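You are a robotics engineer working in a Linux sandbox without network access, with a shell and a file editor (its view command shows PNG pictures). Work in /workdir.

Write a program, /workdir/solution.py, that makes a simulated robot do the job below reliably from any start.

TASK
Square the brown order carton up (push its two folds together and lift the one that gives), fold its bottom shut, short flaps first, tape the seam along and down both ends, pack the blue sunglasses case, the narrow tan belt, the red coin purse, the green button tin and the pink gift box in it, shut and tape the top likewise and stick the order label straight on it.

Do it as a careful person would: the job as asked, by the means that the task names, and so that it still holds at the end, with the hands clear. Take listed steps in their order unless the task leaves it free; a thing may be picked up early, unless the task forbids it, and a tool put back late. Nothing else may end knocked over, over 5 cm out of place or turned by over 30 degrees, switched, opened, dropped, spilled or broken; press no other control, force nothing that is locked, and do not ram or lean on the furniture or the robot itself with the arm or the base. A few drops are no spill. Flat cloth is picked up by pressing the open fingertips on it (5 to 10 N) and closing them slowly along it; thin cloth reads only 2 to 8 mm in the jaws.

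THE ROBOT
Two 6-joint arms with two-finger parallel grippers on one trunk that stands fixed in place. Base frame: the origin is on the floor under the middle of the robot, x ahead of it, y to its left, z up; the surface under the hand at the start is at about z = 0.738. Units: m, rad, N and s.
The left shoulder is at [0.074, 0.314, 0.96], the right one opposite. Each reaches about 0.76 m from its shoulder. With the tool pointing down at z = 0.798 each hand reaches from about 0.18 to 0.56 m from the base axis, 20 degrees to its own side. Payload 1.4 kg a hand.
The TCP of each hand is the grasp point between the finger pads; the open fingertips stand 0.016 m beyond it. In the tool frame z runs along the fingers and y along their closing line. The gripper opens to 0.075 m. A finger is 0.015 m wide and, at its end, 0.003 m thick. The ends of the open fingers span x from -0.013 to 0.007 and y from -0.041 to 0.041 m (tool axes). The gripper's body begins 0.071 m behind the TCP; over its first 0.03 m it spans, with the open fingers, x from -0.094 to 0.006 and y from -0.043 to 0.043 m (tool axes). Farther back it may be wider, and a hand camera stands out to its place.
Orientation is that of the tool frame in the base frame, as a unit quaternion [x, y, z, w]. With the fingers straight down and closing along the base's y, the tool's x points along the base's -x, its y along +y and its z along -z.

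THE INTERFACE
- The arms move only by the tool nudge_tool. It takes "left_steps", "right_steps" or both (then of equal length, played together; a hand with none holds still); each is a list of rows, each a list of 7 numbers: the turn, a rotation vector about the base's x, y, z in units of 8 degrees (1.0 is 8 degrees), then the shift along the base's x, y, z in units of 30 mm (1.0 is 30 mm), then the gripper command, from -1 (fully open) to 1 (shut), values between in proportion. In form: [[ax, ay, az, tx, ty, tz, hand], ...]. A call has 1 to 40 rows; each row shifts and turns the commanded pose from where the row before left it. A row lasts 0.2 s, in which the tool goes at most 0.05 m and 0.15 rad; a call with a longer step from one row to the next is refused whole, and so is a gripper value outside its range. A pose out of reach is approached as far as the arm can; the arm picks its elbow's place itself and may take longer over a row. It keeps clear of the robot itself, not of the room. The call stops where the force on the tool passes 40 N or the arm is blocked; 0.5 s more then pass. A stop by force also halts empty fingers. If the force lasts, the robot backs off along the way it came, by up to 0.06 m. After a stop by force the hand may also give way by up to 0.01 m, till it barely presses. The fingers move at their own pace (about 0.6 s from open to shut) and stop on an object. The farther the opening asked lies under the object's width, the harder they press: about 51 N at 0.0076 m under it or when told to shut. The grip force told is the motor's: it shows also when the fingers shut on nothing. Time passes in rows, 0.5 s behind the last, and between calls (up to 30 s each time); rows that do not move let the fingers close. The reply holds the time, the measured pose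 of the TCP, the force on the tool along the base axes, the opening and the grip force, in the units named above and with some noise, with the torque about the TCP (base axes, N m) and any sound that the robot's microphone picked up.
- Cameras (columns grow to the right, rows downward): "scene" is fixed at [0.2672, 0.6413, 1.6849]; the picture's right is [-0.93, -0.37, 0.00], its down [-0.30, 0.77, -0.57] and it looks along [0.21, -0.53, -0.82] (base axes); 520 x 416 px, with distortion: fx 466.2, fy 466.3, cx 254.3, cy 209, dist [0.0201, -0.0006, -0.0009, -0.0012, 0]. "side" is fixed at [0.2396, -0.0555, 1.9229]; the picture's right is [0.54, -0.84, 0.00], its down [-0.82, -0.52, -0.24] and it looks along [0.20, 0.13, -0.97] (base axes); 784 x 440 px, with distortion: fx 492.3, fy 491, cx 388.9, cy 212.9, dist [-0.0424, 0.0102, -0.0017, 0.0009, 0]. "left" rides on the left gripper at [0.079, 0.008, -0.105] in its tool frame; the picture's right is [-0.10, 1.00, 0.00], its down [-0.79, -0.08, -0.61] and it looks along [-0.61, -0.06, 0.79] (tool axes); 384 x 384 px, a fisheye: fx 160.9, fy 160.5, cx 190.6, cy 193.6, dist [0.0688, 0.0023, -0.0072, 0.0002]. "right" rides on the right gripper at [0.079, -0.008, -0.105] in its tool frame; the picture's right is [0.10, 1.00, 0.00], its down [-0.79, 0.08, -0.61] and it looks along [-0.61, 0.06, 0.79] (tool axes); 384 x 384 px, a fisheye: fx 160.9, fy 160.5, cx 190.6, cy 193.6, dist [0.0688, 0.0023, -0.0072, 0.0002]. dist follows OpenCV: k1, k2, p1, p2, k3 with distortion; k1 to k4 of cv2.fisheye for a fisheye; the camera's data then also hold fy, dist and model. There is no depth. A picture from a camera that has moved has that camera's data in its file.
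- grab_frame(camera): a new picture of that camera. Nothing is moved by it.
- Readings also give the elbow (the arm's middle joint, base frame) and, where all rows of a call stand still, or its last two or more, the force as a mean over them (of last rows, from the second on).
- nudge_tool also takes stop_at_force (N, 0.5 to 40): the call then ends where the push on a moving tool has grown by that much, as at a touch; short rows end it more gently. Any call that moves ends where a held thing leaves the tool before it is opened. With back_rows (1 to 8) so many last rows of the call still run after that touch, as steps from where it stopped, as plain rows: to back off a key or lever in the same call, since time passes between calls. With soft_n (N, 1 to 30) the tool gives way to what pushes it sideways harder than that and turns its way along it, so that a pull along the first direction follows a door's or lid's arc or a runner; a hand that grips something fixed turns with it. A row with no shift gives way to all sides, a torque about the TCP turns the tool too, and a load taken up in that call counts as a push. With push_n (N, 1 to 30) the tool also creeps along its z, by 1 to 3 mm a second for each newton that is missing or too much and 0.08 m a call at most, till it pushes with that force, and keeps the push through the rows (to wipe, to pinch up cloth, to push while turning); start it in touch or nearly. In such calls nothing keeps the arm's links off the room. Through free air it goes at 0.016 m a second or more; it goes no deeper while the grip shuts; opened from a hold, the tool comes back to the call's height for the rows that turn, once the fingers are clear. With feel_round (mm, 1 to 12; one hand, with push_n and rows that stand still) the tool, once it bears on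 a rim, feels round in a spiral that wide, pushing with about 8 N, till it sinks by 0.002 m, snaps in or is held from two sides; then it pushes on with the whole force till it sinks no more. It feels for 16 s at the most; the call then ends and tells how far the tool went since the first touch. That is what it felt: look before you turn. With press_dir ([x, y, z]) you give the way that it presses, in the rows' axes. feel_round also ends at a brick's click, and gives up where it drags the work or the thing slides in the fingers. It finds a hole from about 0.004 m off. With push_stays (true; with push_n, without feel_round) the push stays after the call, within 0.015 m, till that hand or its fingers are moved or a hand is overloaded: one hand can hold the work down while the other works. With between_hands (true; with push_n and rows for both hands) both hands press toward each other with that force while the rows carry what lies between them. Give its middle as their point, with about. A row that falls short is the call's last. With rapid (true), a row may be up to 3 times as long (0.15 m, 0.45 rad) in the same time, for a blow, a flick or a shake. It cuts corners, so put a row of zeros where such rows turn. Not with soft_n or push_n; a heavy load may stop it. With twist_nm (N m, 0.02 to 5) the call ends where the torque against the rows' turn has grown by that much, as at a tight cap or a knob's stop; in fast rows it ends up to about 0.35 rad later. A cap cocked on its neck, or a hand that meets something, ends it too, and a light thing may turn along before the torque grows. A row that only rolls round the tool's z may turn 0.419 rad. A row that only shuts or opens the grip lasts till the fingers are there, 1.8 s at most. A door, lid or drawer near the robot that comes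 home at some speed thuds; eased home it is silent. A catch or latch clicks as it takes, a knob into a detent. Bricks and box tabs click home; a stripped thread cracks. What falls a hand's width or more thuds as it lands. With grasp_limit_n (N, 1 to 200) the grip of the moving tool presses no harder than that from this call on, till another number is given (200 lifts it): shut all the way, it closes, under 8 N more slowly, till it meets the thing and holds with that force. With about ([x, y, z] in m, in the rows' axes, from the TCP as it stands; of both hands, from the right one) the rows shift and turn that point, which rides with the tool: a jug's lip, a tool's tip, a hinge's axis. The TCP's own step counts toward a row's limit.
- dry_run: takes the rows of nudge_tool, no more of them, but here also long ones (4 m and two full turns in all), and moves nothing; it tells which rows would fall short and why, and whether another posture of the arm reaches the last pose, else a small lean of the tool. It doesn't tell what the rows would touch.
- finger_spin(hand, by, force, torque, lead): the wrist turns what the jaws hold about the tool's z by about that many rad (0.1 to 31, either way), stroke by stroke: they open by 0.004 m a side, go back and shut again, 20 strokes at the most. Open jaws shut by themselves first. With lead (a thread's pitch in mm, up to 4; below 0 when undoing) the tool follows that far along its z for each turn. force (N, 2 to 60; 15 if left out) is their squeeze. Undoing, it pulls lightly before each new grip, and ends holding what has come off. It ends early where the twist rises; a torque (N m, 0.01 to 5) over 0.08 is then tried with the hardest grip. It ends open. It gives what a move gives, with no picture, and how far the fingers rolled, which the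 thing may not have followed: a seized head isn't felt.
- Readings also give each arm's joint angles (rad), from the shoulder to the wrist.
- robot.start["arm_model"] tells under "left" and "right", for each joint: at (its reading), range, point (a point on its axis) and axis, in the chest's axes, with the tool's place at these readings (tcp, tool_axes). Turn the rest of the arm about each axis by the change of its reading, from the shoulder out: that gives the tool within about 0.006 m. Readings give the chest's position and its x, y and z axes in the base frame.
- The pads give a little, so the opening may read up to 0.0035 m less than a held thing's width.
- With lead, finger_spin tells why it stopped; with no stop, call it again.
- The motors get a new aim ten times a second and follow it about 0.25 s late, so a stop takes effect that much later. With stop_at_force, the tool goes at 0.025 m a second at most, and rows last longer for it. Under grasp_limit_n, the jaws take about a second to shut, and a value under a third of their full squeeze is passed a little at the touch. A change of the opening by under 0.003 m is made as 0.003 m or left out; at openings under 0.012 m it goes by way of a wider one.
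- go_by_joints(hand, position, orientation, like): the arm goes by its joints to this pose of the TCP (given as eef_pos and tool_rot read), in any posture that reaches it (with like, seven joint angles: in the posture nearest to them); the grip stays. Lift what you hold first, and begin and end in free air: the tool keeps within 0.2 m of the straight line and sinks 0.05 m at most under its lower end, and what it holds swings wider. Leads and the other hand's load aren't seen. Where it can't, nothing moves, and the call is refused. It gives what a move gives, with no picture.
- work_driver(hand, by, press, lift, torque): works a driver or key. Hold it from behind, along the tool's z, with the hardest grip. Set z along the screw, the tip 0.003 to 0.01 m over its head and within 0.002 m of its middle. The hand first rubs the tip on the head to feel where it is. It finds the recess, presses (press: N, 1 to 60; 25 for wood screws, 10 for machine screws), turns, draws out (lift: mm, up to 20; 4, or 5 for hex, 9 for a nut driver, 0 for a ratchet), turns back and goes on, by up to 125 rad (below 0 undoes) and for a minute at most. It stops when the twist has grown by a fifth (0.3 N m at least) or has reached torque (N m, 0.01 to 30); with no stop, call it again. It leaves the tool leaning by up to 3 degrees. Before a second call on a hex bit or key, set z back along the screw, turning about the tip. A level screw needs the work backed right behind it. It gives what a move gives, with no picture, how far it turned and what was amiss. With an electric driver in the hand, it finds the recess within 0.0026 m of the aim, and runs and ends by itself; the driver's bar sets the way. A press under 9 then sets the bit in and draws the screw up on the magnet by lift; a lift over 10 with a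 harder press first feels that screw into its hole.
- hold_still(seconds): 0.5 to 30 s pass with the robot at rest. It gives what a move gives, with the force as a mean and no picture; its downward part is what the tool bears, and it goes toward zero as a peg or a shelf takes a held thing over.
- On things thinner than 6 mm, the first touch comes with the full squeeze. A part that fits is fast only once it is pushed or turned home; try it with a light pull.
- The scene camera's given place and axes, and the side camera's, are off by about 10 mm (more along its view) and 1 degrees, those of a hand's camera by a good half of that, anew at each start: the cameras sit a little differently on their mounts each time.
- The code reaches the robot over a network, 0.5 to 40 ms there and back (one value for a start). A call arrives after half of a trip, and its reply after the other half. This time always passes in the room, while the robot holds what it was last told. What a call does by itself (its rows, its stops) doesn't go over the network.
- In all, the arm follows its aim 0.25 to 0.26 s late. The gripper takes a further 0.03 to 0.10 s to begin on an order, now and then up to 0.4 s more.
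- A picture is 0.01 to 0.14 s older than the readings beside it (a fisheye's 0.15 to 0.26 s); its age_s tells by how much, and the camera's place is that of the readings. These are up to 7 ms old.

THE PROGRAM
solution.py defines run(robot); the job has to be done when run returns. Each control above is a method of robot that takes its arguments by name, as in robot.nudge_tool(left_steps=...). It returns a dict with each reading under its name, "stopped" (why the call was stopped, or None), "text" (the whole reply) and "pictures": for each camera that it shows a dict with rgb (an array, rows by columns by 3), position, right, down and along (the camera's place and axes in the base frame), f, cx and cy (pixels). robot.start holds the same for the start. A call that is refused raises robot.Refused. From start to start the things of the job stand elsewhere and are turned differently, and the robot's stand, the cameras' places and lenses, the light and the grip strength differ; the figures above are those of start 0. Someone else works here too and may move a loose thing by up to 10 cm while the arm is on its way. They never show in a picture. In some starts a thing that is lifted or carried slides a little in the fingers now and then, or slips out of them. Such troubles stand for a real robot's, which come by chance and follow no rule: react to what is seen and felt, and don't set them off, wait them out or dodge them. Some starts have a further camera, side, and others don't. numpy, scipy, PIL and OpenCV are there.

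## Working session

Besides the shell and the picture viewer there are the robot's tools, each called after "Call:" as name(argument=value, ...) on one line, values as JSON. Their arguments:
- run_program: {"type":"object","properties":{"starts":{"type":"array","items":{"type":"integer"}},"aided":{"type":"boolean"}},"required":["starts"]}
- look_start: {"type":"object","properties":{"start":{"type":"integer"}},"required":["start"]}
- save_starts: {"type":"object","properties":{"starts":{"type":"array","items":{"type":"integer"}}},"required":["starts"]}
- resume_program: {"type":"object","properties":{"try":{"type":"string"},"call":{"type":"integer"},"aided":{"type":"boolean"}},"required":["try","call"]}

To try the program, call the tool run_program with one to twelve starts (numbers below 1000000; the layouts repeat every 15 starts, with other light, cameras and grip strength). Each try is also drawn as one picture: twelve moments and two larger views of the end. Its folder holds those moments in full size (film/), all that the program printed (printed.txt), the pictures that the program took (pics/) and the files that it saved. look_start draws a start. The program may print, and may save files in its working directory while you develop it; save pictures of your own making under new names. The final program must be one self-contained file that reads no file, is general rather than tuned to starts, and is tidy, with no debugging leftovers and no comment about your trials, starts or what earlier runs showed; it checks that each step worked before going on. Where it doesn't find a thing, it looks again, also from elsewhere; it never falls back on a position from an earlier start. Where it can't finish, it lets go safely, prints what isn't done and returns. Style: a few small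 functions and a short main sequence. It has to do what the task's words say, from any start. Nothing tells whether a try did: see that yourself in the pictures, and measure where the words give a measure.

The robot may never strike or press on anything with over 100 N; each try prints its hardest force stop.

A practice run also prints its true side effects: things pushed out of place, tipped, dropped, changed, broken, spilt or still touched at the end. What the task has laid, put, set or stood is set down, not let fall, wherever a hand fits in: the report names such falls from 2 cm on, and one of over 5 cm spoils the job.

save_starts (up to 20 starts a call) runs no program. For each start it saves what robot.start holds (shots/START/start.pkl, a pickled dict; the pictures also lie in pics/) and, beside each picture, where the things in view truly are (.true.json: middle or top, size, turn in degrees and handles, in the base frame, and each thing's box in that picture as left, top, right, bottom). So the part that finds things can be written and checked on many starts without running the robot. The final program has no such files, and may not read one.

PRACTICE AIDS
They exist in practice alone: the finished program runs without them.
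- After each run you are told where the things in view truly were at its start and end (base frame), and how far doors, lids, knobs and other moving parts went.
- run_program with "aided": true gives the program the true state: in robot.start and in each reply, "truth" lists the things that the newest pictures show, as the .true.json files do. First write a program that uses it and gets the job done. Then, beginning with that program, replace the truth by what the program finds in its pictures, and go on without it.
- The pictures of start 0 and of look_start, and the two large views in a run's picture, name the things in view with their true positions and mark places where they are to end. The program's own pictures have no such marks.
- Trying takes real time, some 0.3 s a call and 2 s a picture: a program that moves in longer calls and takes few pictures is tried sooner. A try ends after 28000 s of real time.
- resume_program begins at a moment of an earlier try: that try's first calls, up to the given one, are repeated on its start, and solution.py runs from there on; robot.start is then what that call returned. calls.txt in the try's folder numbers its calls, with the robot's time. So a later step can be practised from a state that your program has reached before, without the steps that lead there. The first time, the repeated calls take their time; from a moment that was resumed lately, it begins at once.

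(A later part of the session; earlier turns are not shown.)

```bash
cd /workdir && cat src/30_rig.py src/40_find.py src/45_grasp.py
```

```text
# ---------------------------------------------------------------- moving the robot

BODY = [(shift(0, 0, 0.86), (0.29, 0.86, 0.09)), (shift(-0.02, 0, 1.3), (0.1, 0.1, 1.0)),
        *[(shift(0.06, y, 0.95), (0.1, 0.1, 0.1)) for y in (-0.3, 0.3)]]
ROOMY = 0.03
WANDER = np.array([0.6, 0.6, 0.6, 1, 1, 1])
# A held thing: the tool's pose in its frame, where the tool took it, and balls that fill it.
Load = collections.namedtuple("Load", "name grip origin balls")


class Arms:
    """Both arms, moved by true tool poses rather than by what the motors read."""

    def __init__(self, robot):
        self.robot, self.reading = robot, robot.start
        self.sent = {hand: self.motor_pose(hand) for hand in HANDS}
        self.pose = dict(self.sent)
        self.opening = dict.fromkeys(HANDS, WIDE)
        self.offsets = dict.fromkeys(HANDS, np.zeros(6))

    def joints(self, hand):
        return np.delete(self.reading[hand + "_joint angles"], 2)

    def motor_pose(self, hand):
        return frame(self.reading[hand + "_eef_pos"], tool_pose(hand, self.joints(hand))[:3, :3])

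    def felt_pose(self, hand):
        return tool_pose(hand, solve_arm(hand, self.motor_pose(hand))[0] + self.offsets[hand])

    def force(self, hand):
        return np.array(self.reading[hand + "_wrist_force"])

    def gap(self, hand):
        return self.reading[hand + "_finger_gap"]

    def rows(self, hand, poses):
        joints = solve_arm(hand, poses)[0] - self.offsets[hand]
        sent = tool_pose(hand, np.clip(joints, LOW + 0.01, HIGH - 0.01))
        steps = difference(np.vstack([[self.sent[hand]], sent[:-1]]), sent)
        grip = np.full(len(sent), 1 - 2 * self.opening[hand] / WIDE)
        rows = np.column_stack([np.degrees(steps[:, 3:]) / 8, steps[:, :3] / 0.03, grip])
        return rows.tolist(), sent[-1]

    def play(self, paths, **options):
        """Goes through one pose a row."""
        for first in range(0, max(map(len, paths.values())), 40):
            part = {hand: np.array(path[first:first + 40]) for hand, path in paths.items()}
            rows = {hand: self.rows(hand, part[hand]) for hand in part}
            steps = {hand + "_steps": rows[hand][0] for hand in part}
            try:
                self.reading = self.robot.nudge_tool(**steps, **options)
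            except self.robot.Refused as refusal:
                raise Trouble(f"a move was refused: {refusal}") from refusal
            for hand in part:
                self.sent[hand], self.pose[hand] = rows[hand][1], part[hand][-1]
                if "now the measured" in self.reading["text"]:
                    self.sent[hand], self.pose[hand] = self.motor_pose(hand), self.felt_pose(hand)
            if self.reading["stopped"]:
                raise Trouble(f"a move was stopped: {self.reading['stopped']}")

    def move(self, ways, speed=0.15, spin=0.6):
        """Moves the hands in step and in straight lines, each through its pose or poses."""
        ways = {hand: np.vstack([[self.pose[hand]], np.reshape(way, (-1, 4, 4))])
                for hand, way in ways.items()}
        legs = np.array([difference(way[:-1], way[1:]) for way in ways.values()])
        seconds = np.maximum(norm(legs[..., :3]) / speed, norm(legs[..., 3:]) / spin).max(0)
        counts = np.maximum(1, np.ceil(seconds / 0.2 - 0.05)).astype(int)
        self.play({hand: np.vstack([blend(*leg) for leg in zip(way, way[1:], counts)])
                   for hand, way in ways.items()})

    def arcs(self, starts, goals):
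        """The rows that lead from poses to others with all joints turning evenly."""
        ends = {hand: solve_arm(hand, np.array([starts[hand], goals[hand]]))[0] for hand in goals}
        for count in itertools.count(3):
            paths = {hand: tool_pose(hand, np.linspace(*ends[hand], count)) for hand in ends}
            steps = np.array([difference(path[:-1], path[1:]) for path in paths.values()])
            if norm(steps[..., :3]).max() < 0.04 and norm(steps[..., 3:]).max() < 0.13:
                return {hand: path[1:] for hand, path in paths.items()}

    def wait(self, seconds):
        self.reading = self.robot.hold_still(seconds=seconds)

    def grip(self, hand, opening, **options):
        self.opening[hand] = opening
        self.play({hand: [self.pose[hand]] * 2}, **options)


class Rig(Arms):
    """The arms with their cameras, and their ways round the things that these have shown."""

    def __init__(self, robot):
        super().__init__(robot)
        self.things, self.held, self.mounts, self.greens = {}, {}, {}, {}

    def carry(self, hand, name, grip, balls):
        """Notes that a hand has taken a thing; the balls are given in the thing's frame."""
        balls = np.column_stack([apply(inverse(grip), balls[:, :3]), balls[:, 3]])
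        self.held[hand] = Load(name, grip, self.pose[hand], balls)

    def release(self, hand, opening):
        del self.held[hand]
        self.grip(hand, opening)

    def balls(self, hand, poses):
        in_hand = hand_balls(self.opening[hand])
        if hand in self.held:
            in_hand = np.vstack([hand_balls(self.gap(hand)), self.held[hand].balls])
        return arm_balls(hand, solve_arm(hand, np.asarray(poses))[0], in_hand)

    def look(self, *hands):
        """Pictures from arms that have come to rest, without the parts that show the robot."""
        self.wait(0.5)
        views = []
        for hand in hands:
            picture = self.robot.grab_frame(camera=hand)["pictures"][hand]
            view = View(hand, picture, self.joints(hand))
            if self.mounts:
                view.mount, view.green = self.mounts[hand], self.greens[hand]
                view.pose = self.felt_pose(hand) @ view.mount
            for arm in HANDS:
                view.cover(*self.balls(arm, self.felt_pose(arm)))
            views.append(view)
        return views

    def blocks(self, but=()):
        but = [*but, *(load.name for load in self.held.values())]
        return [block for name, thing in self.things.items() if name not in but
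                for block in thing.blocks()]

    def clearance(self, hand, poses, but=(), other=None):
        """The room between an arm at each pose and the robot and all things but some."""
        middles, radii = self.balls(hand, poses)
        room = distances(middles, self.blocks(but))
        room[..., 7:] = np.minimum(room[..., 7:], distances(middles[..., 7:, :], BODY))
        if other is not None:
            others, sizes = self.balls(OTHER[hand], other)
            squares = (dot(middles, middles)[..., None] + dot(others, others)[..., None, :]
                       - 2 * middles @ others.swapaxes(-1, -2))
            room = np.minimum(room, (np.sqrt(abs(squares)) - sizes).min(-1) - 0.015)
        return (room - radii).min(-1)

    def ease(self, hand, poses, but=(), other=None):
        """The clearance, or the room in the joints where that is less."""
        return np.minimum(self.clearance(hand, poses, but, other),
                          0.12 * solve_arm(hand, np.asarray(poses))[1])

    def route(self, hand, goal):
        """Poses that lead through free air to the goal, or None."""
        def room(joints):
            return self.clearance(hand, tool_pose(hand, joints), other=self.pose[OTHER[hand]])

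        def free(first, last):
            path = np.linspace(first, last, 24)
            allowed = room(ends) - 0.003 + 0.04 * norm(path[..., None, :] - ends)
            return (room(path) > np.minimum(0.025, allowed.min(-1))).all(0)

        if self.ease(hand, goal, other=self.pose[OTHER[hand]]) < 0:
            return None
        start, end = ends = solve_arm(hand, np.array([self.pose[hand], goal]))[0]
        if free(start, end):
            return [goal]
        for spread in (0.25, 0.5, 0.8, 1.2):
            stops = np.linspace(start, end, 80) + spread * RANDOM.normal(size=(80, 6)) * WANDER
            stops = np.clip(stops, LOW + 0.15, HIGH - 0.15)
            stops = stops[(abs(solve_arm(hand, tool_pose(hand, stops))[0] - stops) < 1e-3).all(1)
                          & (solve_arm(hand, tool_pose(hand, stops))[1] > 0.1)]
            ways = itertools.product([start], stops[free(start, stops)], stops[free(stops, end)], [end])
            for way in sorted(ways, key=lambda way: norm(np.diff(way, axis=0) / WANDER).sum())[:60]:
                if free(way[1], way[2]):
                    return tool_pose(hand, way[1:])
        return None

    def go(self, hand, goals):
        """Brings a hand through free air to the first of the poses that it finds a way to."""
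        for goal in np.reshape(goals, (-1, 4, 4))[:4]:
            stops = self.route(hand, goal)
            if stops is not None:
                legs = [self.arcs({hand: a}, {hand: b})[hand]
                        for a, b in zip([self.pose[hand], *stops], stops)]
                self.play({hand: np.vstack(legs)})
                return
        raise Trouble(f"the {hand} hand finds no free way")

    def go_near(self, hand, poses, costs):
        """Brings a hand to the cheapest of the poses that has room round it."""
        lack = np.maximum(0, ROOMY - self.ease(hand, poses, other=self.pose[OTHER[hand]]))
        turned = norm(solve_arm(hand, poses)[0] - solve_arm(hand, self.pose[hand])[0])
        self.go(hand, poses[np.argsort(costs + 0.02 * turned + 30 * lack)])

    def park(self, hand):
        rest = pointing((0.3, 0.45 * SIDE[hand], 1.08), (0.7, 0, -1), Y)
        poses = vary(rest[None], np.array([0.1, 0.1, 0.1, 0.5, 0.5, 0.5, 0]), 300)
        self.go_near(hand, poses, effort(rest, poses))

    def reach(self, goals):
        """Brings hands to poses in free air, one after the other, each making way if need be."""
        for hand, goal in goals.items():
            other = OTHER[hand]
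            wanted = min(ROOMY, self.clearance(hand, goal, other=goals.get(other)) - 0.002)
            if self.clearance(hand, goal, other=self.pose[other]) < wanted:
                self.park(other)
            self.go(hand, goal)

    def aim(self, hand, target, offset):
        """Brings a hand's camera to about that offset from a point, looking at it."""
        spots = target + offset + RANDOM.normal(size=(1500, 3)) * np.linspace(0, 0.15, 1500)[:, None]
        along = unit(target - spots) + RANDOM.uniform(-0.12, 0.12, spots.shape)
        poses = pointing(spots, along, RANDOM.normal(size=spots.shape)) @ turn(Y, 12)
        self.go_near(hand, poses @ frame(-place(self.mounts[hand])), norm(spots - target - offset))


# ---------------------------------------------------------------- looking over the table

# The left hand's place, direction and roll; the right hand mirrors it.
SURVEY = [((0.28, 0.52, 0.98), (0.7, 0.1, -1), 0), ((0.43, 0.50, 0.93), (0.9, 0.3, -1), 70),
          ((0.42, 0.38, 0.91), (0.5, -1.0, -1), 20), ((0.30, 0.30, 1.05), (1.0, -1.2, -0.8), -70),
          ((0.44, 0.28, 0.92), (1.0, 0.0, -1), -80), ((0.40, 0.17, 0.90), (0.4, -0.5, -1), -20),
          ((0.42, 0.15, 1.02), (1.0, -0.5, -0.6), 40), ((0.36, 0.25, 0.98), (0.9, 0.5, -1), 20)]


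def survey(rig):
    """Looks over the table from many postures and calibrates arms and cameras on the pictures."""
    views = []
    for spot, along, roll in SURVEY:
        mirror = {hand: np.array([1, SIDE[hand], 1]) for hand in HANDS}
        rig.play(rig.arcs(rig.pose, {hand: pointing(spot * mirror[hand], along * mirror[hand], Y)
                                     @ turn(Z, roll * SIDE[hand]) for hand in HANDS}))
        views += rig.look(*HANDS)
    rig.offsets, rig.mounts = calibrate(views)
    rig.pose = {hand: rig.felt_pose(hand) for hand in HANDS}
    rig.greens = {hand: table_colour([v for v in views if v.hand == hand]) for hand in HANDS}
    for view in views:
        view.green = rig.greens[view.hand]
    return views


def spot(thing, views, spread, least, count=1500):
    """Notes where the pictures show a thing. Tells whether they do."""
    pose, thing.score = fit(views, thing.shape, thing.pose, spread, count)
    if thing.score > least:
        thing.pose = pointing(place(pose), pose[:3, 2], np.cross(pose[:3, 2], pose[:3, 0]))
        thing.views = views
        thing.skew = np.degrees(np.arctan(pose[:3, 0] @ pose[:3, 1]))
    return thing.score > least


def look_at(rig, pose, outlooks, stray=0.0):
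    """A view of a place from each (hand, camera offset)."""
    views = []
    for hand, offset in outlooks:
        rig.aim(hand, place(pose), offset + stray * RANDOM.uniform((0, -1, 0), 1))
        views += rig.look(hand)
    return views


def find(rig, name, outlooks, spread, least):
    """The pose of a thing, which is looked for from the outlooks and from elsewhere till it shows."""
    thing = rig.things[name]
    for stray in (0, 0.06, 0.1):
        if spot(thing, look_at(rig, thing.pose, outlooks, stray), spread * (1 + 8 * stray), least):
            return thing.pose
    raise Trouble(f"the {name} is not to be seen")


def map_table(rig):
    """Finds the flat carton, which gives the table's height, and then all that stands round it."""
    views = survey(rig)

    def add(name, shape, guess, spread):
        rig.things[name] = Thing(shape, guess)
        if not spot(rig.things[name], views, spread, 0.3, 4000):
            hand = LEFT if place(guess)[1] > 0 else RIGHT
            find(rig, name, [(hand, (-0.2, y, 0.4)) for y in (-0.1, 0.1)], spread, 0.4)

    add("carton", flat_shape(), shift(0.45, 0.05, 0.74), on_table(0.25, 60, 0.03))
    top = place(rig.things["carton"].pose)[2]
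    add("table", table_shape(), shift(0.25, 0, top), on_table(0.2, 20) * [1, 0, 1, 1, 1, 1, 1])
    add("board", board_shape(), shift(0.75, 0, top), on_table(0.25, 45))
    add("tape gun", gun_shape(), shift(0.5, -0.35, top + GUN_HEIGHT), on_table(0.25, 60))
    add("label feeder", feeder_shape(), shift(0.5, -0.45, top + FEEDER_HEIGHT), on_table(0.25, 60))
    add("tray", tray_shape(), shift(0.5, 0.5, top), on_table(0.25, 90))


# ---------------------------------------------------------------- taking hold of things

BACK = shift(z=-0.08)


def gripping(point, yaw, sway, lean):
    """A tool pose at a point; the hand leans toward its camera and sways toward a finger."""
    return frame(point) @ turn(Z, yaw) @ turn(X, sway) @ turn(Y, -lean) @ DOWN


def lack(rig, hand, poses, but=(), wanted=0.015):
    """How much room an arm is short of at the tightest of the poses."""
    return max(0, wanted - np.min(rig.ease(hand, poses, but)))


def take(rig, hand, name, grip, width, squeeze=200):
    """Shuts a hand on a thing, unless a last look shows that it has been moved meanwhile."""
    thing, opening = rig.things[name], rig.opening[hand]
    rig.reach({hand: thing.pose @ grip @ BACK})
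    views = rig.look(hand)
    if fit(views, thing.shape, thing.pose, on_table(0.005, 2), 100)[1] < 0.4:
        raise Trouble(f"the {name} is no longer where it was")
    spot(thing, thing.views + views, on_table(0.01, 4), 0.4, 100)
    rig.move({hand: thing.pose @ grip @ [shift(z=-0.04), shift()]}, 0.08)
    rig.grip(hand, 0, grasp_limit_n=squeeze)
    if abs(rig.gap(hand) - width) > 0.004 + width / 10 or rig.gap(hand) < width / 4:
        rig.grip(hand, opening)
        raise Trouble(f"the {name} is not in the fingers")


def let_go(rig):
    """Puts back what the hands hold, notes where they have lost a thing, and draws them clear."""
    for hand, load in list(rig.held.items()):
        if rig.gap(hand) < 0.01 or "left the" in (rig.reading["stopped"] or ""):
            thing = rig.things[load.name]
            strayed = place(rig.felt_pose(hand) @ inverse(load.grip) - thing.pose)
            thing.pose = shift(*strayed[:2]) @ thing.pose
            rig.release(hand, 0.02)
    for hand in sorted(HANDS, key=lambda hand: hand in rig.held):
        if rig.clearance(hand, rig.pose[hand]) < 0.01:
            poses = vary(rig.felt_pose(hand)[None], on_table(0.03, 0, 0.03), 300)
            rig.move({hand: poses[rig.ease(hand, poses, other=rig.pose[OTHER[hand]]).argmax()]}, 0.05)
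        if hand in rig.held:
            rig.reach({hand: shift(z=0.06) @ rig.held[hand].origin})
            rig.move({hand: rig.held[hand].origin}, 0.05)
            rig.release(hand, min(WIDE, rig.gap(hand) + 0.02))
            rig.move({hand: rig.pose[hand] @ BACK})


def insist(rig, step, *details):
    """Does a step, and starts it afresh if it does not work."""
    for _ in range(3):
        try:
            return step(rig, *details)
        except Trouble as trouble:
            print(f"Trying again: {trouble}.")
            let_go(rig)
    return step(rig, *details)
```

```bash
cd /workdir && cat src/50_carton.py src/55_fold.py
```

```text
# ---------------------------------------------------------------- squaring and turning the carton

DOWN = pointing(0 * X, -Z, Y)
WORKPLACE, SEAM_HEADING = (0.44, 0.02), 158
ROLLS = np.r_[0, 0, 0:91:15, 90]
# While the carton opens: its angle, the squeeze, the left fold's travel, both hands' lean and
# the left fingertips' height.
OPENING_UP = [(20, 7, 0, 35, -5, 0.001), (35, 6, 0, 35, -8, 0.001), (50, 5, 0, 35, -10, 0.001),
              (65, 5, 0, 35, -10, 0.003), (78, 4, 0.015, 40, -10, 0.008),
              (90, 4, 0.035, 45, -8, 0.012), (105, 3, 0.06, 55, -3, 0.014),
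              (120, 3, 0.075, 60, -3, 0.014), (130, 3, 0.08, 60, -3, 0.014)]


def fingertips(hand, base, point, lean, force=0 * Z, face=Z):
    """The tool pose whose fingertips push on a face of `base` at a point, all in its axes.

    Where it would not reach otherwise, the hand leans toward its shoulder.
    """
    point, (force, face) = apply(base, point), [force, face] @ base[:3, :3].T
    reaching = turn(np.cross(point - arm_base(hand), Z), np.arange(0, 40, 0.5))
    axes = (reaching @ base @ lean @ DOWN)[:, :3, :3]
    stand_off = abs(face @ axes) @ (0.01, 0.003, 0)
    poses = frame(point + np.outer(stand_off, face), axes) @ inverse(FINGERTIP)
    return bearing_on(hand, poses[np.minimum(solve_arm(hand, poses)[1], 0.15).argmax()], force)


def both(pose_for, *values):
    return {hand: pose_for(hand, *values) for hand in HANDS}


def span(rig):
    """How far apart the fingertips of the two hands are."""
    left, right = (place(rig.felt_pose(hand) @ FINGERTIP) for hand in HANDS)
    return norm(left - right)


def resting(rig, poses):
    """The carton's poses, raised or lowered till it stands on the table."""
    lowest = apply(poses, rig.things["carton"].edges())[..., 2].min(-1)
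    return shift(z=place(rig.things["table"].pose)[2] - lowest) @ poses


def misplaced(rig, name, pose, margin=0.04, but=()):
    """How much a thing at this pose would crowd the others or hang over the table's edge."""
    edges = rig.things[name].edges()
    crowding = margin - distances(apply(pose, edges), rig.blocks([name, "table", *but])).min()
    overhang = -apply(inverse(rig.things["table"].pose) @ pose, 0.78 * edges)[:, 0].min()
    return max(0, crowding) + 2 * max(0, overhang)


def free_place(rig, yaw, leeway=0):
    """A pose for the carton with about that heading, in easy reach and with room round it."""
    def pose(x, y, yaw):
        return shift(x, y, height) @ turn(Z, yaw)

    height = place(resting(rig, np.eye(4)))[2]
    return pose(*search(lambda *values: misplaced(rig, "carton", pose(*values)),
                        (*WORKPLACE, yaw), (0.1, 0.15, leeway)))


def facing_place(rig):
    """A free pose in which the carton's long side faces the robot."""
    return free_place(rig, 90 + 110 * place(free_place(rig, 90))[1])


def carton_outlooks(rig, pose):
    above = 0.38 - place(pose - rig.things["table"].pose)[2]
    return [(hand, (-0.11, 0.25 * SIDE[hand], above)) for hand in HANDS]


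def find_carton(rig):
    return find(rig, "carton", carton_outlooks(rig, rig.things["carton"].pose), on_table(0.11, 25), 0.55)


def confirm(rig, shape, pose, failure):
    """Checks that the carton now looks more like this shape and pose than as it did before."""
    views = look_at(rig, pose, carton_outlooks(rig, pose))
    before, after = rig.things["carton"], Thing(shape, pose)
    spot(before, views, on_table(0.11, 25, shear=0.25), 0.55)
    if not spot(after, views, on_table(0.11, 25, shear=0.25), max(0.5, before.score)):
        raise Trouble(failure)
    rig.things["carton"] = after


def at_flat(hand, flat, y, z, lean, push=0.0, press=0.0):
    """Shut fingertips at the flat carton, leaning outward; `push` is toward the other hand."""
    return fingertips(hand, flat, (0, y, z - 0.002), turn(X, -lean * SIDE[hand]) @ turn(Y, -8),
                      (0, -push * SIDE[hand], -press))


def slide_flat(rig):
    """Slides the flat carton under both hands to where its folds are easy to get at."""
    def on_top(hand, flat, height, force=0 * Z):
        return fingertips(hand, flat, (0, 0.16 * SIDE[hand], height), turn(Y, -8), force)

    def dragging(hand):
        way = place(inverse(goal) @ on_top(hand, goal, 0) - inverse(goal) @ on_top(hand, flat, 0))
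        return on_top(hand, goal, 0.008, 3.5 * unit(way) - 7 * Z)

    goal = free_place(rig, 0, 6)
    rig.opening = dict.fromkeys(HANDS, 0)
    for _ in range(4):
        flat = find_carton(rig)
        if effort(flat, goal) < 0.025:
            return flat
        rig.reach(both(on_top, flat, 0.07))
        rig.move(both(on_top, flat, 0.025))
        rig.move(both(on_top, flat, 0.008, -7 * Z), 0.05)
        rig.move(both(dragging), 0.07, 0.3)
        rig.move(both(on_top, goal, 0.07))
        rig.things["carton"].pose = goal
    raise Trouble("the flat carton does not slide")


def square_up(rig):
    """Pushes the folds together, lifts the right one and carries it past square, as it springs."""
    flat, fold = slide_flat(rig), (LENGTH + WIDTH) / 2

    def squeeze(beyond, height, push=0, lift=0.0):
        return {LEFT: at_flat(LEFT, flat, fold + beyond, height, 35, push, push and 3 + push / 8),
                RIGHT: at_flat(RIGHT, flat, -fold - beyond, height + lift, -5, push)}

    rig.reach(squeeze(0.015, 0.08))
    rig.move(squeeze(0.015, 0.002), 0.1)
    rig.move(squeeze(0.001, 0.001, 2), 0.04)
    rig.move(squeeze(0.001, 0.001, 5), 0.04)
    for push in (6, *range(12, 31, 3)):
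        rig.move(squeeze(0.001, 0, push, 0.03), 0.06)
        if span(rig) < 2 * fold - 0.008:
            break
    for angle, push, travel, left_lean, right_lean, height in OPENING_UP:
        _, far, high = LENGTH * Y + apply(turn(X, angle), WIDTH * Y)
        _, push, press = push * unit((0, far, high))
        left = fold - travel
        rig.move({LEFT: at_flat(LEFT, flat, left + 0.002, height, left_lean, push),
                  RIGHT: at_flat(RIGHT, flat, left - far - CARD, high - CARD, right_lean, push, press)},
                 0.06)
    rig.wait(25)
    rig.move({RIGHT: shift(0, -0.06, 0.072) @ rig.pose[RIGHT]}, 0.012)
    rig.move({hand: shift(0, 0.04 * SIDE[hand], 0.03) @ rig.pose[hand] for hand in HANDS})
    lying = pointing((0, left - LENGTH / 2 - CARD, WIDTH / 2 + CARD), -X, -Z)
    confirm(rig, carton_shape(), flat @ lying, "the carton has not opened")


def spread_on(hand, axle, roll, slant, beyond=0.0, push=0):
    """An open hand that holds an end of the untaped carton square while it rolls with it."""
    side = SIDE[hand]
    axle = axle @ shift(0, side * (END + beyond)) @ turn(Y, roll + slant)
    lean = np.degrees(np.arcsin(0.24 / np.maximum(0.64, -axle[..., 2, 0])))
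    axes = -side * (axle @ turn(Z, lean * side))[..., :3, :3]
    tool = pointing(place(axle), axes[..., 1], axes[..., 2]) @ shift(-0.007, 0, -0.016)
    return bearing_on(hand, tool, -side * push * axle[:3, 1]) if push else tool


def shut_on(hand, axle, roll, slant, beyond=0.0, push=0):
    """A shut hand that twirls an end of the taped carton, and needs less room."""
    side = SIDE[hand]
    tool = (axle @ shift(0, side * (END + 0.002 + beyond)) @ turn(Z, side * (slant / 2 - 80))
            @ turn(Y, -76) @ turn(Z, side * (1.1 * roll - 10)) @ DOWN @ inverse(FINGERTIP))
    return bearing_on(hand, tool, -side * push * axle[:3, 1]) if push else tool


def plan_roll(rig, hold):
    """The carton's last pose, the poses of the axle between the hands, and their slant."""
    def plan(x, y, yaw, slant, grip_x, grip_z):
        poses = resting(rig, shift(x, y) @ turn(Z, yaw) @ turn(Y, ROLLS[2:-1]) @ own)
        way = [start, *(shift(z=0.018) @ [start, *poses]), shift(z=0.002) @ poses[-1]]
        grip = frame(end_wall * (grip_x, 0, grip_z))
        return poses[-1], way @ inverse(own) @ grip @ turn(Y, -ROLLS), slant

    def cost(*values):
        end, axles, slant = plan(*values)
        ease = min(rig.ease(hand, [*hold(hand, axles, ROLLS, slant),
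                                   *hold(hand, axles, ROLLS, slant, 0.025)[[0, -1]]],
                            ["carton"]).min() for hand in HANDS)
        return misplaced(rig, "carton", end, 0.02) + max(0, 0.02 - ease)

    start = rig.things["carton"].pose
    own = inverse(frame(place(start)) @ turn(Z, heading(start) - 90)) @ start
    end_wall = abs(own[:3, :3]) @ (0, 0.065, 0.04) - rig.opening[LEFT] / 2
    return plan(*search(cost, (0.44, 0, 0, 20, 0, 0.55), (0.05, 0.15, 12, 20, 1, 0.45)))


def tip_over(rig, hold):
    """Squeezes the carton's ends between both hands and rolls it a quarter turn, top away."""
    rig.opening = dict.fromkeys(HANDS, 0.055 * (hold is spread_on))
    find_carton(rig)
    end, axles, slant = plan_roll(rig, hold)
    rig.reach(both(hold, axles[0], 0, slant, 0.025))
    beyond = 0.0
    for axle, roll in zip(axles, ROLLS):
        squeeze = 0
        while squeeze < 4.5:
            if beyond < -0.015:
                raise Trouble("the carton is not between the hands")
            rig.move(both(hold, axle, roll, slant, beyond, 7), 0.07)
            squeeze = (rig.force(LEFT) - rig.force(RIGHT))[1] / 2
            beyond += 0.0004 * (squeeze - 7)
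    rig.move(both(hold, axles[-1], 90, slant, 0.025), 0.04)
    confirm(rig, rig.things["carton"].shape, end, "the carton has not rolled over")


def turn_upright(rig):
    """Rolls the carton onto its taped end."""
    rig.things["carton"] = Thing(carton_shape(SHUT), rig.things["carton"].pose @ turn(X, 180))
    for _ in range(2):
        insist(rig, tip_over, shut_on)


def steer(rig, goal, pinch):
    """Pinches the standing carton's ends between shut hands and slides it to a pose."""
    def at_end(hand, pose, beyond=0.0, push=0):
        side = SIDE[hand]
        yaw, lean, roll = (-97, 34, 97) if hand == LEFT else (29, 61, -50)
        return fingertips(hand, pose, (side * (END + beyond), 0.055, 0.025),
                          turn(Z, yaw - 0.65 * heading(pose)) @ turn(Y, -lean) @ turn(Z, roll),
                          -side * push * X, side * X)

    start = rig.things["carton"].pose
    rig.opening = dict.fromkeys(HANDS, 0)
    rig.reach(both(at_end, start, 0.03))
    rig.move(both(at_end, start, 0, pinch), 0.04)
    poses = [*blend(start, goal @ turn(Z, 0.1 * (heading(goal) - heading(start))), 10), goal]
    rig.move({hand: [at_end(hand, pose, 0, pinch) for pose in poses] for hand in HANDS}, 0.04)
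    rig.move(both(at_end, goal, 0.03), 0.04)
    rig.things["carton"].pose = goal


def bring_carton(rig, goal, lower):
    """Steers the carton, which stands on its open or its shut end, until it is seen at a pose."""
    for tolerance in (0.015, 0.015, 0.02, 0.03, 0.04):
        if effort(find_carton(rig), goal) < tolerance:
            return
        steer(rig, goal, 4 if lower == OPEN else 7)
    raise Trouble("the carton does not slide")


# ---------------------------------------------------------------- folding the flaps

PINNING = np.array([3, 0, -18])


def at_flap(hand, carton, quarter, angle, lean, lever, push=0.0, beyond=0.0, more=0 * Z):
    """Shut fingertips on the outside of an upper flap; `quarter` counts walls from the -x end."""
    long = quarter % 2
    hinge = carton @ turn(Z, 90 * quarter) @ shift(-((WIDTH if long else LENGTH) + CARD) / 2, 0,
                                                    WALL / 2 - 0.005 * (not long))
    inward = turn(Y, angle)[:3, 0]
    return fingertips(hand, hinge, apply(turn(Y, angle), (-CARD / 2 - beyond, 0, lever)), lean,
                      push * inward + more, -inward)


def at_short_flap(hand, carton, angle, *effort):
    lean = turn(Y, -np.interp(angle, (90, 150), (42, 20)))
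    return at_flap(hand, carton, 2 * (hand == LEFT), angle, lean, 0.06, *effort)


def at_long_flap(hand, carton, angle, *effort):
    lean = turn(Z, 50) @ turn(Y, -57) if hand == LEFT else turn(Y, angle / 6 - 57)
    return at_flap(hand, carton, 1 if hand == LEFT else 3, angle, lean, 0.063, *effort)


def sweep(rig, pose_for, angles, *effort):
    """Takes each hand along with its flap from one angle to another."""
    carton = rig.things["carton"].pose
    rig.move({hand: [pose_for(hand, carton, angle, *effort) for angle in np.linspace(*ends, 10)]
              for hand, ends in angles.items()}, 0.06)


def fold_short_flaps(rig, lower):
    """Creases the short flaps so far that they spring back to level, unless goods are in the way."""
    carton, angles = find_carton(rig), {LEFT: 152, RIGHT: 152 if lower == OPEN else 105}
    rig.opening = dict.fromkeys(HANDS, 0)
    rig.reach(both(at_short_flap, carton, 0, 0, 0.03))
    rig.move(both(at_short_flap, carton, 0), 0.06)
    sweep(rig, at_short_flap, {hand: (0, angles[hand]) for hand in HANDS}, 4)
    rig.wait(12)
    sweep(rig, at_short_flap, {hand: (angles[hand], 30) for hand in HANDS})
    confirm(rig, carton_shape(lower, (90, 0)), carton, "the short flaps still stand up")


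def fold_over_tuck(rig):
    """Pins the carton by its far short flap, till the right long flap is pinned down on that."""
    def tucking(angle, force=0 * Z):
        return at_flap(LEFT, carton @ shift(0, -0.028), 0, angle, turn(Z, 180) @ turn(Y, -30), 0.012,
                       more=apply(turn(Z, 90), force))

    carton = rig.things["carton"].pose
    above = tucking(90) @ shift(z=-0.12)
    rig.go(LEFT, above)
    rig.move({LEFT: [tucking(60), tucking(100, PINNING)]}, 0.06)
    rig.move({RIGHT: [at_long_flap(RIGHT, carton @ shift((angle - 90) / 1800), angle, 7)
                      for angle in range(0, 91, 10)]}, 0.06)
    rig.move({LEFT: [tucking(90), above]})
    rig.move({RIGHT: at_long_flap(RIGHT, carton, 90, 3, 0, PINNING)}, 0.06)


def fold_long_flaps(rig, lower):
    """Creases both long flaps; at once while the carton is empty, so that it is not pushed away."""
    bring_carton(rig, taping_place(rig), lower)
    carton, rig.opening = rig.things["carton"].pose, dict.fromkeys(HANDS, 0)
    rig.reach({RIGHT: at_long_flap(RIGHT, carton, 0, 0, 0.03)})
    if lower == SHUT:
        fold_over_tuck(rig)
    rig.go(LEFT, at_long_flap(LEFT, carton, 0, 0, 0.03))
    sweep(rig, at_long_flap, dict.fromkeys(HANDS if lower == OPEN else [LEFT], (0, 90)), 7)
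    rig.wait(10)
    sweep(rig, at_long_flap, dict.fromkeys(HANDS, (90, 50)))
    rig.move(both(at_long_flap, carton, 50, 0, 0.03))
    confirm(rig, carton_shape(lower, AJAR), carton, "the long flaps still stand up")
```

```bash
cd /workdir && cat src/60_tape.py src/70_pack.py src/80_label.py src/90_main.py
```

```text
# ---------------------------------------------------------------- taping

GUN_WEIGHT, GUN_CENTRE = 4.5, shift(0.03)
# The gun lies handy for the first grip, but only the second lets the wrist stand it on its roller.
FIRST_GRIP = shift(-0.058, HANDLE_Y, -0.002) @ turn(Y, -20) @ DOWN
SECOND_GRIP = shift(-0.038, HANDLE_Y, -0.002) @ turn(Y, -15) @ turn(Z, 180) @ DOWN
ON_ROLLER = pointing(0 * X, Y, -X) @ inverse(ROLLER)
GUN_BALLS = np.vstack([beads((-0.14, HANDLE_Y, 0, 0.017), (-0.02, HANDLE_Y, 0, 0.017), 5),
                       np.insert(apply(ROLL, outline((0.05,), 0, count=2)), 3, 0.03, axis=1),
                       beads((0.1, -0.02, 0, 0.028), (0.13, -0.04, 0, 0.026), 2)])
# The roller's stations: its place along the seam, its height, the way the card faces there,
# the gun's lean and its push. It is eased round the corners, or the soft wrist would jump.
BEFORE, AFTER = (-END - 0.03, -0.02, -90, 5, 0), (END + 0.06, 0.04, 90, 25, 0)
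FAR_END = [(-END - 0.02, -0.075, -90, 5, 0), (-END, -0.075, -90, 5, 2), (-END, -0.075, -90, 5, 11),
           (-END, -0.015, -90, 5, 11), (-END, -0.008, -90, 5, 2), (-END, 0.003, 0, 5, 0),
           (0.015 - END, 0, 0, 5, 2), (0.025 - END, 0, 0, 5, 9), (-0.05, 0, 0, 8, 9)]
MIDDLE = [(0.005, 0, 0, 25, 9), (0.06, 0, 0, 40, 9)]
NEAR_END = [(END - 0.02, 0, 0, 40, 9), (END - 0.005, 0, 0, 40, 2), (END, 0.005, 90, 40, 0),
            (END, -0.012, 90, 40, 2), (END, -0.02, 90, 41, 11), (END, -0.085, 90, 47, 11),
            (END, -0.085, 90, 47, 0)]


def holding_gun(grip, pose, force=0 * Z):
    """The tool pose that bears the gun at a pose and pushes with its roller."""
    tool = bearing_on(RIGHT, pose @ grip, GUN_WEIGHT * Z, inverse(grip) @ GUN_CENTRE)
    return bearing_on(RIGHT, tool, force, inverse(grip) @ ROLLER)


def find_gun(rig):
    outlooks = [(RIGHT, (-0.12, y, 0.25)) for y in (-0.12, 0.04)]
    return find(rig, "tape gun", outlooks, on_table(0.11, 60), 0.55)


def lift_gun(rig, grip):
    rig.opening[RIGHT] = 0.06
    take(rig, RIGHT, "tape gun", grip, 0.021)
    rig.carry(RIGHT, "tape gun", grip, GUN_BALLS)
    rig.move({RIGHT: holding_gun(grip, shift(z=0.012) @ rig.things["tape gun"].pose)}, 0.05)


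def lay_gun(rig, goal):
    """Carries the gun low over the table from where it last lay, and lays it down."""
    gun, grip = rig.things["tape gun"], rig.held[RIGHT].grip
    way = shift(z=0.012) @ blend(gun.pose, goal, 6)
    rig.move({RIGHT: [holding_gun(grip, pose) for pose in way]}, 0.08, 0.4)
    rig.move({RIGHT: goal @ grip}, 0.03)
    rig.release(RIGHT, 0.06)
    gun.pose = goal
    rig.move({RIGHT: rig.pose[RIGHT] @ BACK})


def unhandy(rig, gun, grips):
    poses = gun @ np.array(grips)
    return lack(rig, RIGHT, np.vstack([poses, poses @ BACK]), ["tape gun", "table"], 0.02)


def turning_place(rig, start):
    """Where the gun can be laid down so that both grips are in reach."""
    def pose(x, y, yaw):
        return shift(x, y) @ start @ turn(Z, yaw - heading(start))

    def cost(*values):
        way = zip(blend(start, pose(*values), 4), (0, 0.005, 0.01, 0.02))
        return (unhandy(rig, pose(*values), [FIRST_GRIP, SECOND_GRIP])
                + sum(misplaced(rig, "tape gun", *step) for step in way))

    choices = [search(cost, (0, 0, yaw), (0.15, 0.25, 50)) for yaw in (-50, 75)]
    return pose(*min(choices, key=lambda values: cost(*values)))


def take_gun(rig, grip, other_grip):
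    """Lifts the gun with a grip; where that is out of reach, the other grip turns it first."""
    gun, start = rig.things["tape gun"], find_gun(rig)
    if gun.home is None:
        gun.home = start
    if unhandy(rig, start, [grip]) > 0.015:
        lift_gun(rig, other_grip)
        lay_gun(rig, turning_place(rig, start))
        find_gun(rig)
    lift_gun(rig, grip)


def return_gun(rig):
    take_gun(rig, FIRST_GRIP, SECOND_GRIP)
    lay_gun(rig, rig.things["tape gun"].home)
    if effort(find_gun(rig), rig.things["tape gun"].home) > 0.04:
        raise Trouble("the tape gun is not back in its place")


def gun_at(top, along, height, facing, lean, push):
    normal = apply(turn(Y, facing), Z)
    gun = top @ frame((along, 0, height) + ROLLER_RADIUS * normal) @ turn(Y, lean) @ ON_ROLLER
    return holding_gun(SECOND_GRIP, gun, -push * top[:3, :3] @ normal)


def taping_place(rig):
    """A free pose for the carton, turned no farther than lets the gun reach its far end."""
    for yaw in range(SEAM_HEADING, 144, -2):
        pose = free_place(rig, yaw)
        if solve_arm(RIGHT, gun_at(pose @ TOP, *BEFORE))[1] > 0.1:
            break
    return pose


def tape_seam(rig):
    """Rolls tape up the far end, along the seam and down the near end, the left hand holding."""
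    def holding(height, press=0, push=0.0):
        x, y, yaw, sway, lean = hold
        return fingertips(LEFT, top, (x, y, height), turn(Z, yaw) @ turn(X, sway) @ turn(Y, -lean),
                          (push, 0, -press))

    def crowding(*values):
        hold[:] = values
        return max(0, ROOMY - rig.ease(LEFT, holding(0.003), ["carton"], late).min())

    def roll(stations, held):
        """Takes the roller through the stations and keeps it on its track."""
        for along, height, facing, lean, push in stations:
            ways = {RIGHT: gun_at(top @ frame(trim), along, height, facing, lean, push)}
            if held:
                ways[LEFT] = holding(0, 20, 0.45 * push * facing / 90)
            rig.move(ways, 0.04, 0.25)
            felt = place(inverse(top) @ rig.felt_pose(RIGHT) @ inverse(SECOND_GRIP) @ ROLLER)
            trim[:] = np.clip(trim + 0.6 * (along * X - felt), -0.015, 0.015) * (not facing, 1, 0)

    top, trim, hold = rig.things["carton"].pose @ TOP, np.zeros(3), [0.06, 0, 180, 0, 40]
    late = np.array([gun_at(top, *station[:4], 0) for station in (MIDDLE[-1], *NEAR_END, AFTER)])
    rig.opening[LEFT] = WIDE
    rig.reach({LEFT: holding(0.075), RIGHT: gun_at(top, *BEFORE)})
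    rig.move({LEFT: [holding(0, 6), holding(0, 20)]}, 0.04)
    roll(FAR_END, True)
    rig.move({LEFT: [holding(0), holding(0) @ shift(z=-0.06)]}, 0.06)
    rig.opening[LEFT] = 0
    rig.park(LEFT)
    roll(MIDDLE, False)
    hold[:] = search(crowding, (-0.03, -0.04, 150, -30, 30), (0.06, 0.02, 60, 20, 12))
    rig.go(LEFT, holding(0.035))
    rig.move({LEFT: [holding(0), holding(0, 20)]}, 0.05)
    roll([*NEAR_END, AFTER], True)
    rig.move({LEFT: [holding(0), holding(0.04)]}, 0.06)


def use_gun(rig, lower):
    """Fetches the gun, runs it over the carton and lays it down again."""
    bring_carton(rig, taping_place(rig), lower)
    take_gun(rig, SECOND_GRIP, FIRST_GRIP)
    raised = holding_gun(SECOND_GRIP, shift(z=0.06) @ rig.things["tape gun"].pose)
    rig.move({RIGHT: raised})
    tape_seam(rig)
    rig.things["carton"].shape = carton_shape(lower, SHUT)
    rig.reach({RIGHT: raised})
    lay_gun(rig, rig.things["tape gun"].pose)


def taped_share(view, face, start, end):
    """How much of a stretch along a face's x looks yellower than the card beside it."""
    x, y = np.meshgrid(np.arange(start, end, 0.004), np.r_[-0.012:0.012:4j, -0.05, -0.04, 0.04, 0.05])
    pixels = view.pixels(apply(face, np.dstack([x, y, 0 * x]))).astype(np.float32)
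    red, _, blue = np.moveaxis(cv2.remap(cv2.blur(view.rgb, (3, 3)), pixels, None, cv2.INTER_LINEAR), 2, 0)
    tape, card = (blue / (red + 1.0)).reshape(2, 4, -1).mean(1)
    return np.mean(tape < 0.8 * card)


def tape_shut(rig, lower):
    """Tapes the carton's upper end, and checks the seam and both ends with the gun put away."""
    insist(rig, use_gun, lower)
    insist(rig, return_gun)
    insist(rig, bring_carton, facing_place(rig), lower)
    top, shares = rig.things["carton"].pose @ TOP, []
    for hand in HANDS:
        edge = top @ turn(Z, 90 - 90 * SIDE[hand]) @ shift(END)
        view, = look_at(rig, edge, [(hand, edge[:3, :3] @ (0.13, 0, 0.15))])
        shares += [taped_share(view, edge, -END, -0.01), taped_share(view, edge @ turn(Y, 90), 0.01, 0.045)]
    print("  tape", np.round(shares, 2))
    if min(shares) < 0.6:
        raise Trouble("the tape has gaps")


# ---------------------------------------------------------------- packing

EASY_REACH, GRIP_HEIGHT = 0.43, 0.022
FLOOR = shift(z=0.0065 - WALL / 2)
# Where each thing goes on the carton's floor. The left end stays free for its flap to swing in.
SLOTS = {"sunglasses case": (-0.017, -0.04, 0), "belt": (-0.062, 0.036, 0),
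         "gift box": (0.002, 0.038, 0), "button tin": (-0.062, 0.036, 0.028),
         "coin purse": (-0.017, -0.04, 0.034)}


def find_tray(rig):
    outlooks = [(LEFT, offset) for offset in ((-0.2, 0.1, 0.25), (0, -0.2, 0.25), (-0.05, 0, 0.3))]
    return find(rig, "tray", outlooks, on_table(0.11, 30), 0.5)


def find_goods(rig):
    """Finds the tray afresh, and the things on it or near it."""
    tray, floor = rig.things["tray"], find_tray(rig) @ shift(z=TRAY_FLOOR)
    tray.shape = tray_shape(laden=False)
    for name, good in GOODS.items():
        rig.things[name] = Thing(good_shape(*good), floor)
        spot(rig.things[name], tray.views, on_table(0.2, 90), 0.35, 4000)


def drag_tray(rig, goal):
    """Pinches the tray's rim and slides the tray to a pose."""
    tray = rig.things["tray"]
    grips = np.array([gripping(point, quarter + 90 * (abs(point[0]) > 0.1), 0, lean)
                      for point in np.delete(outline(TRAY, 0.019, grown=-0.002), np.s_[::6], 0)
                      for quarter in (0, 180) for lean in (0, 12, 25)])
    rig.opening[LEFT] = 0.03
    poses = np.array([tray.pose @ grips, goal @ grips])
    ease = rig.ease(LEFT, np.vstack([poses, poses @ BACK]), ["tray", "table", *GOODS]).min(0)
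    ease = np.minimum(ease, rig.clearance(LEFT, poses[0], ["tray", "table"]) + 0.005)
    grip = grips[(np.minimum(ease, 0.02) - 0.02 * grips[:, 2, 2]).argmax()]
    take(rig, LEFT, "tray", grip, 0.003, 30)
    rig.move({LEFT: goal @ grip}, 0.04)
    rig.grip(LEFT, 0.02)
    rig.move({LEFT: goal @ grip @ BACK})
    tray.pose = goal


def near_place(rig):
    """Where the tray is out of the way, and near enough to take things from it from above."""
    def pose(x, y):
        return shift(x, y) @ rig.things["tray"].pose

    def cost(*values):
        too_far = norm((place(pose(*values)) - arm_base(LEFT))[:2]) - EASY_REACH
        return 0.3 * max(0, too_far) + misplaced(rig, "tray", pose(*values), but=GOODS)

    return pose(*search(cost, (0, 0), (0.25, 0.25)))


def fetch_tray(rig):
    tray = rig.things["tray"]
    rig.park(RIGHT)
    find_goods(rig)
    if tray.home is None:
        tray.home = tray.pose
    goal = near_place(rig)
    if effort(tray.pose, goal) > 0.03:
        drag_tray(rig, goal)
        find_goods(rig)
    if norm(place(tray.pose - goal)) > 0.035:
        raise Trouble("the tray has not come near")


def return_tray(rig):
    for tolerance in (0.02, 0.03, 0.04):
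        if effort(find_tray(rig), rig.things["tray"].home) < tolerance:
            return
        drag_tray(rig, rig.things["tray"].home)
    raise Trouble("the tray is not back in its place")


def plan_grip(rig, name, lean):
    """A grip on one of the goods, in its frame, that leans about so much."""
    def grip(yaw, sway, lean):
        return gripping(GRIP_HEIGHT * Z, yaw, sway, lean)

    def cost(*values):
        pose = rig.things[name].pose @ grip(*values)
        return (lack(rig, LEFT, [pose, pose @ BACK], [name, "tray", "table"], 0.012)
                + 0.0001 * (abs(values[1]) + abs(values[2] - lean)))

    plan = GOODS[name][1]
    choices = [search(cost, (yaw, 0, lean), (45 if len(plan) == 1 else 4, 10, 45 - lean), 150)
               for yaw in range(0, 360, 90 if plan[0] == plan[-1] else 180)]
    return grip(*min(choices, key=lambda values: cost(*values)))


def way_into_carton(rig, slot):
    """Tool poses from above the flaps to just over a slot; the arm has to lean more, the higher it is."""
    def pose(height, x, y, *angles):
        return floor @ gripping((x, y, height + GRIP_HEIGHT), *angles)

    floor, values, way = rig.things["carton"].pose @ FLOOR, (*slot[:2], 180, 0, 15), []
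    for height in np.linspace(slot[2] + 0.025, 0.225, 6):
        values = search(lambda *values: lack(rig, LEFT, pose(height, *values), ["table"]),
                        values, (0.025, 0.02, 15, 12, 15) if way else (0, 0, 8, 10, 20), 250)
        way.insert(0, pose(height, *values))
    return np.array(way)


def pack(rig, name):
    """Takes one of the goods and sets it down in its slot."""
    good, width = rig.things[name], GOODS[name][1][-1]
    find(rig, name, [(LEFT, (-0.14, 0.07, 0.19)), (LEFT, (-0.03, -0.14, 0.2))], on_table(0.11, 90), 0.4)
    rig.opening[LEFT] = width
    slanted = way_into_carton(rig, SLOTS[name])[-1]
    rig.opening[LEFT] = WIDE
    grip = plan_grip(rig, name, np.degrees(np.arcsin(-slanted[2, 0])))
    take(rig, LEFT, name, grip, width, 20)
    rig.carry(LEFT, name, grip, np.insert(good.edges(), 3, 0, axis=1))
    rig.move({LEFT: [shift(z=0.015) @ rig.pose[LEFT], shift(z=0.015) @ rig.pose[LEFT] @ BACK]}, 0.08)
    way = way_into_carton(rig, SLOTS[name])
    rig.reach({LEFT: way[0]})
    lowest = apply(inverse(rig.things["carton"].pose @ FLOOR) @ way[-1] @ inverse(grip), good.edges())
    rig.move({LEFT: [*way, shift(z=SLOTS[name][2] + 0.002 - lowest[:, 2].min()) @ way[-1]]}, 0.06)
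    if rig.gap(LEFT) < 0.01:
        raise Trouble(f"the {name} has slipped out")
    rig.release(LEFT, width + 0.012)
    rig.move({LEFT: way[::-1]}, 0.1)
    del rig.things[name]


# ---------------------------------------------------------------- the label

PINCHED = shift(0.014 - LABEL[0] / 2)
DROOPING = PINCHED @ turn(Y, 45) @ inverse(PINCHED)
PEELING = shift([0, -0.03, -0.05, -0.05], 0, [0, 0.01, 0.05, 0.12])
LAYING = shift([0.036, 0.036, 0.018, 0.006, 0], 0, [0.1, 0.077, 0.057, 0.034, 0.013])


def pinching(tilt, yaw, side):
    """A grip on the label's free end, in the label's frame."""
    return (PINCHED @ turn(Y, tilt) @ turn(Z, yaw) @ pointing(0 * X, X, side * Z)
            @ inverse(FINGERTIP))


def label_place(rig):
    """The middle of the near top flap."""
    return rig.things["carton"].pose @ TOP @ shift(0, 0.041)


def peel_label(rig):
    """Draws the label off its feeder with a grip that also serves for laying it down."""
    def cost(tilt, yaw, side):
        grip = pinching(tilt, yaw, side)
        return (lack(rig, RIGHT, feeder.pose @ [grip @ BACK, *(PEELING @ grip)], ["label feeder"], 0.02)
                + lack(rig, RIGHT, label_place(rig) @ LAYING[:-1] @ pinching(35, yaw, side)))

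    feeder, rig.opening[RIGHT] = rig.things["label feeder"], 0.035
    find(rig, "label feeder", [(RIGHT, (-0.12, y, 0.18)) for y in (-0.08, 0.1)], on_table(0.11, 30), 0.5)
    choices = [search(cost, (25, 0, side), (20, 50, 0)) for side in (-1, 1)]
    tilt, yaw, side = min(choices, key=lambda values: cost(*values))
    take(rig, RIGHT, "label feeder", pinching(tilt, yaw, side), 0)
    rig.move({RIGHT: feeder.pose @ PEELING @ pinching(tilt, yaw, side)}, 0.04)
    grip = pinching(35, yaw, side)
    rig.carry(RIGHT, "label", grip, np.insert(apply(DROOPING, outline(LABEL, 0)), 3, 0.005, axis=1))


def stick_label(rig):
    """Lays the label down from its far end, holds it while the fingers leave, and presses it on."""
    def dabbing(x, y, height, press=0):
        return fingertips(LEFT, target, (x, y, height), turn(Z, 200) @ turn(Y, -25), -press * Z)

    hovering, grip = label_place(rig) @ LAYING[0], rig.held[RIGHT].grip
    rig.reach({RIGHT: hovering @ grip})
    label = rig.things["label"] = Thing(label_shape(DROOPING), hovering)
    rig.opening[LEFT] = 0
    outlooks = [(LEFT, (x, 0.14, 0.17)) for x in (-0.06, 0.06)]
    find(rig, "label", outlooks, on_table(0.02, 12), 0.5)
    spot(rig.things["carton"], label.views, on_table(0.11, 25), 0.55)
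    target = label_place(rig)
    rig.go(LEFT, dabbing(0.1, 0, 0.05))
    rig.move({RIGHT: target @ LAYING @ inverse(label.pose) @ hovering @ grip}, 0.04)
    rig.move({LEFT: [dabbing(0.015, 0, 0.03), dabbing(0.015, 0, 0, 8)]}, 0.06)
    rig.release(RIGHT, 0.008)
    rig.move({RIGHT: target @ shift([-0.04, -0.1], 0, [0, 0.05]) @ inverse(target) @ rig.pose[RIGHT]}, 0.025)
    spots = [(0.015, 0), *itertools.product(np.linspace(0.048, -0.048, 7), (0, -0.026, 0.026))]
    rig.move({LEFT: [dabbing(*spot, *step) for spot in spots
                     for step in ((0.015, 0), (0, 7), (0, 7), (0, 7), (0.015, 0), (0.015, 0))]})
    label.shape, label.pose = label_shape(), target
    find(rig, "label", outlooks, on_table(0.03, 20), 0.5)


# ---------------------------------------------------------------- the job

STEPS = [("finding the things", map_table),
         ("squaring the carton up", square_up),
         ("standing it bottom up", tip_over, spread_on),
         ("folding the short bottom flaps", fold_short_flaps, OPEN),
         ("folding the long bottom flaps", fold_long_flaps, OPEN),
         ("taping the bottom", tape_shut, OPEN),
         ("turning the carton upright", turn_upright),
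         ("fetching the tray", fetch_tray),
         *[(f"packing the {name}", pack, name) for name in SLOTS],
         ("putting the tray back", return_tray),
         ("folding the short top flaps", fold_short_flaps, SHUT),
         ("folding the long top flaps", fold_long_flaps, SHUT),
         ("taping the top", tape_shut, SHUT),
         ("taking the label", peel_label),
         ("sticking it on", stick_label)]


def run(robot):
    rig = Rig(robot)
    for number, (_, *step) in enumerate(STEPS):
        try:
            insist(rig, *step)
        except Trouble as trouble:
            print(f"Stopping: {trouble}. Not done:", ", ".join(name for name, *_ in STEPS[number:]))
            break
    with contextlib.suppress(Trouble):
        let_go(rig)
        for hand in HANDS:
            rig.park(hand)
```

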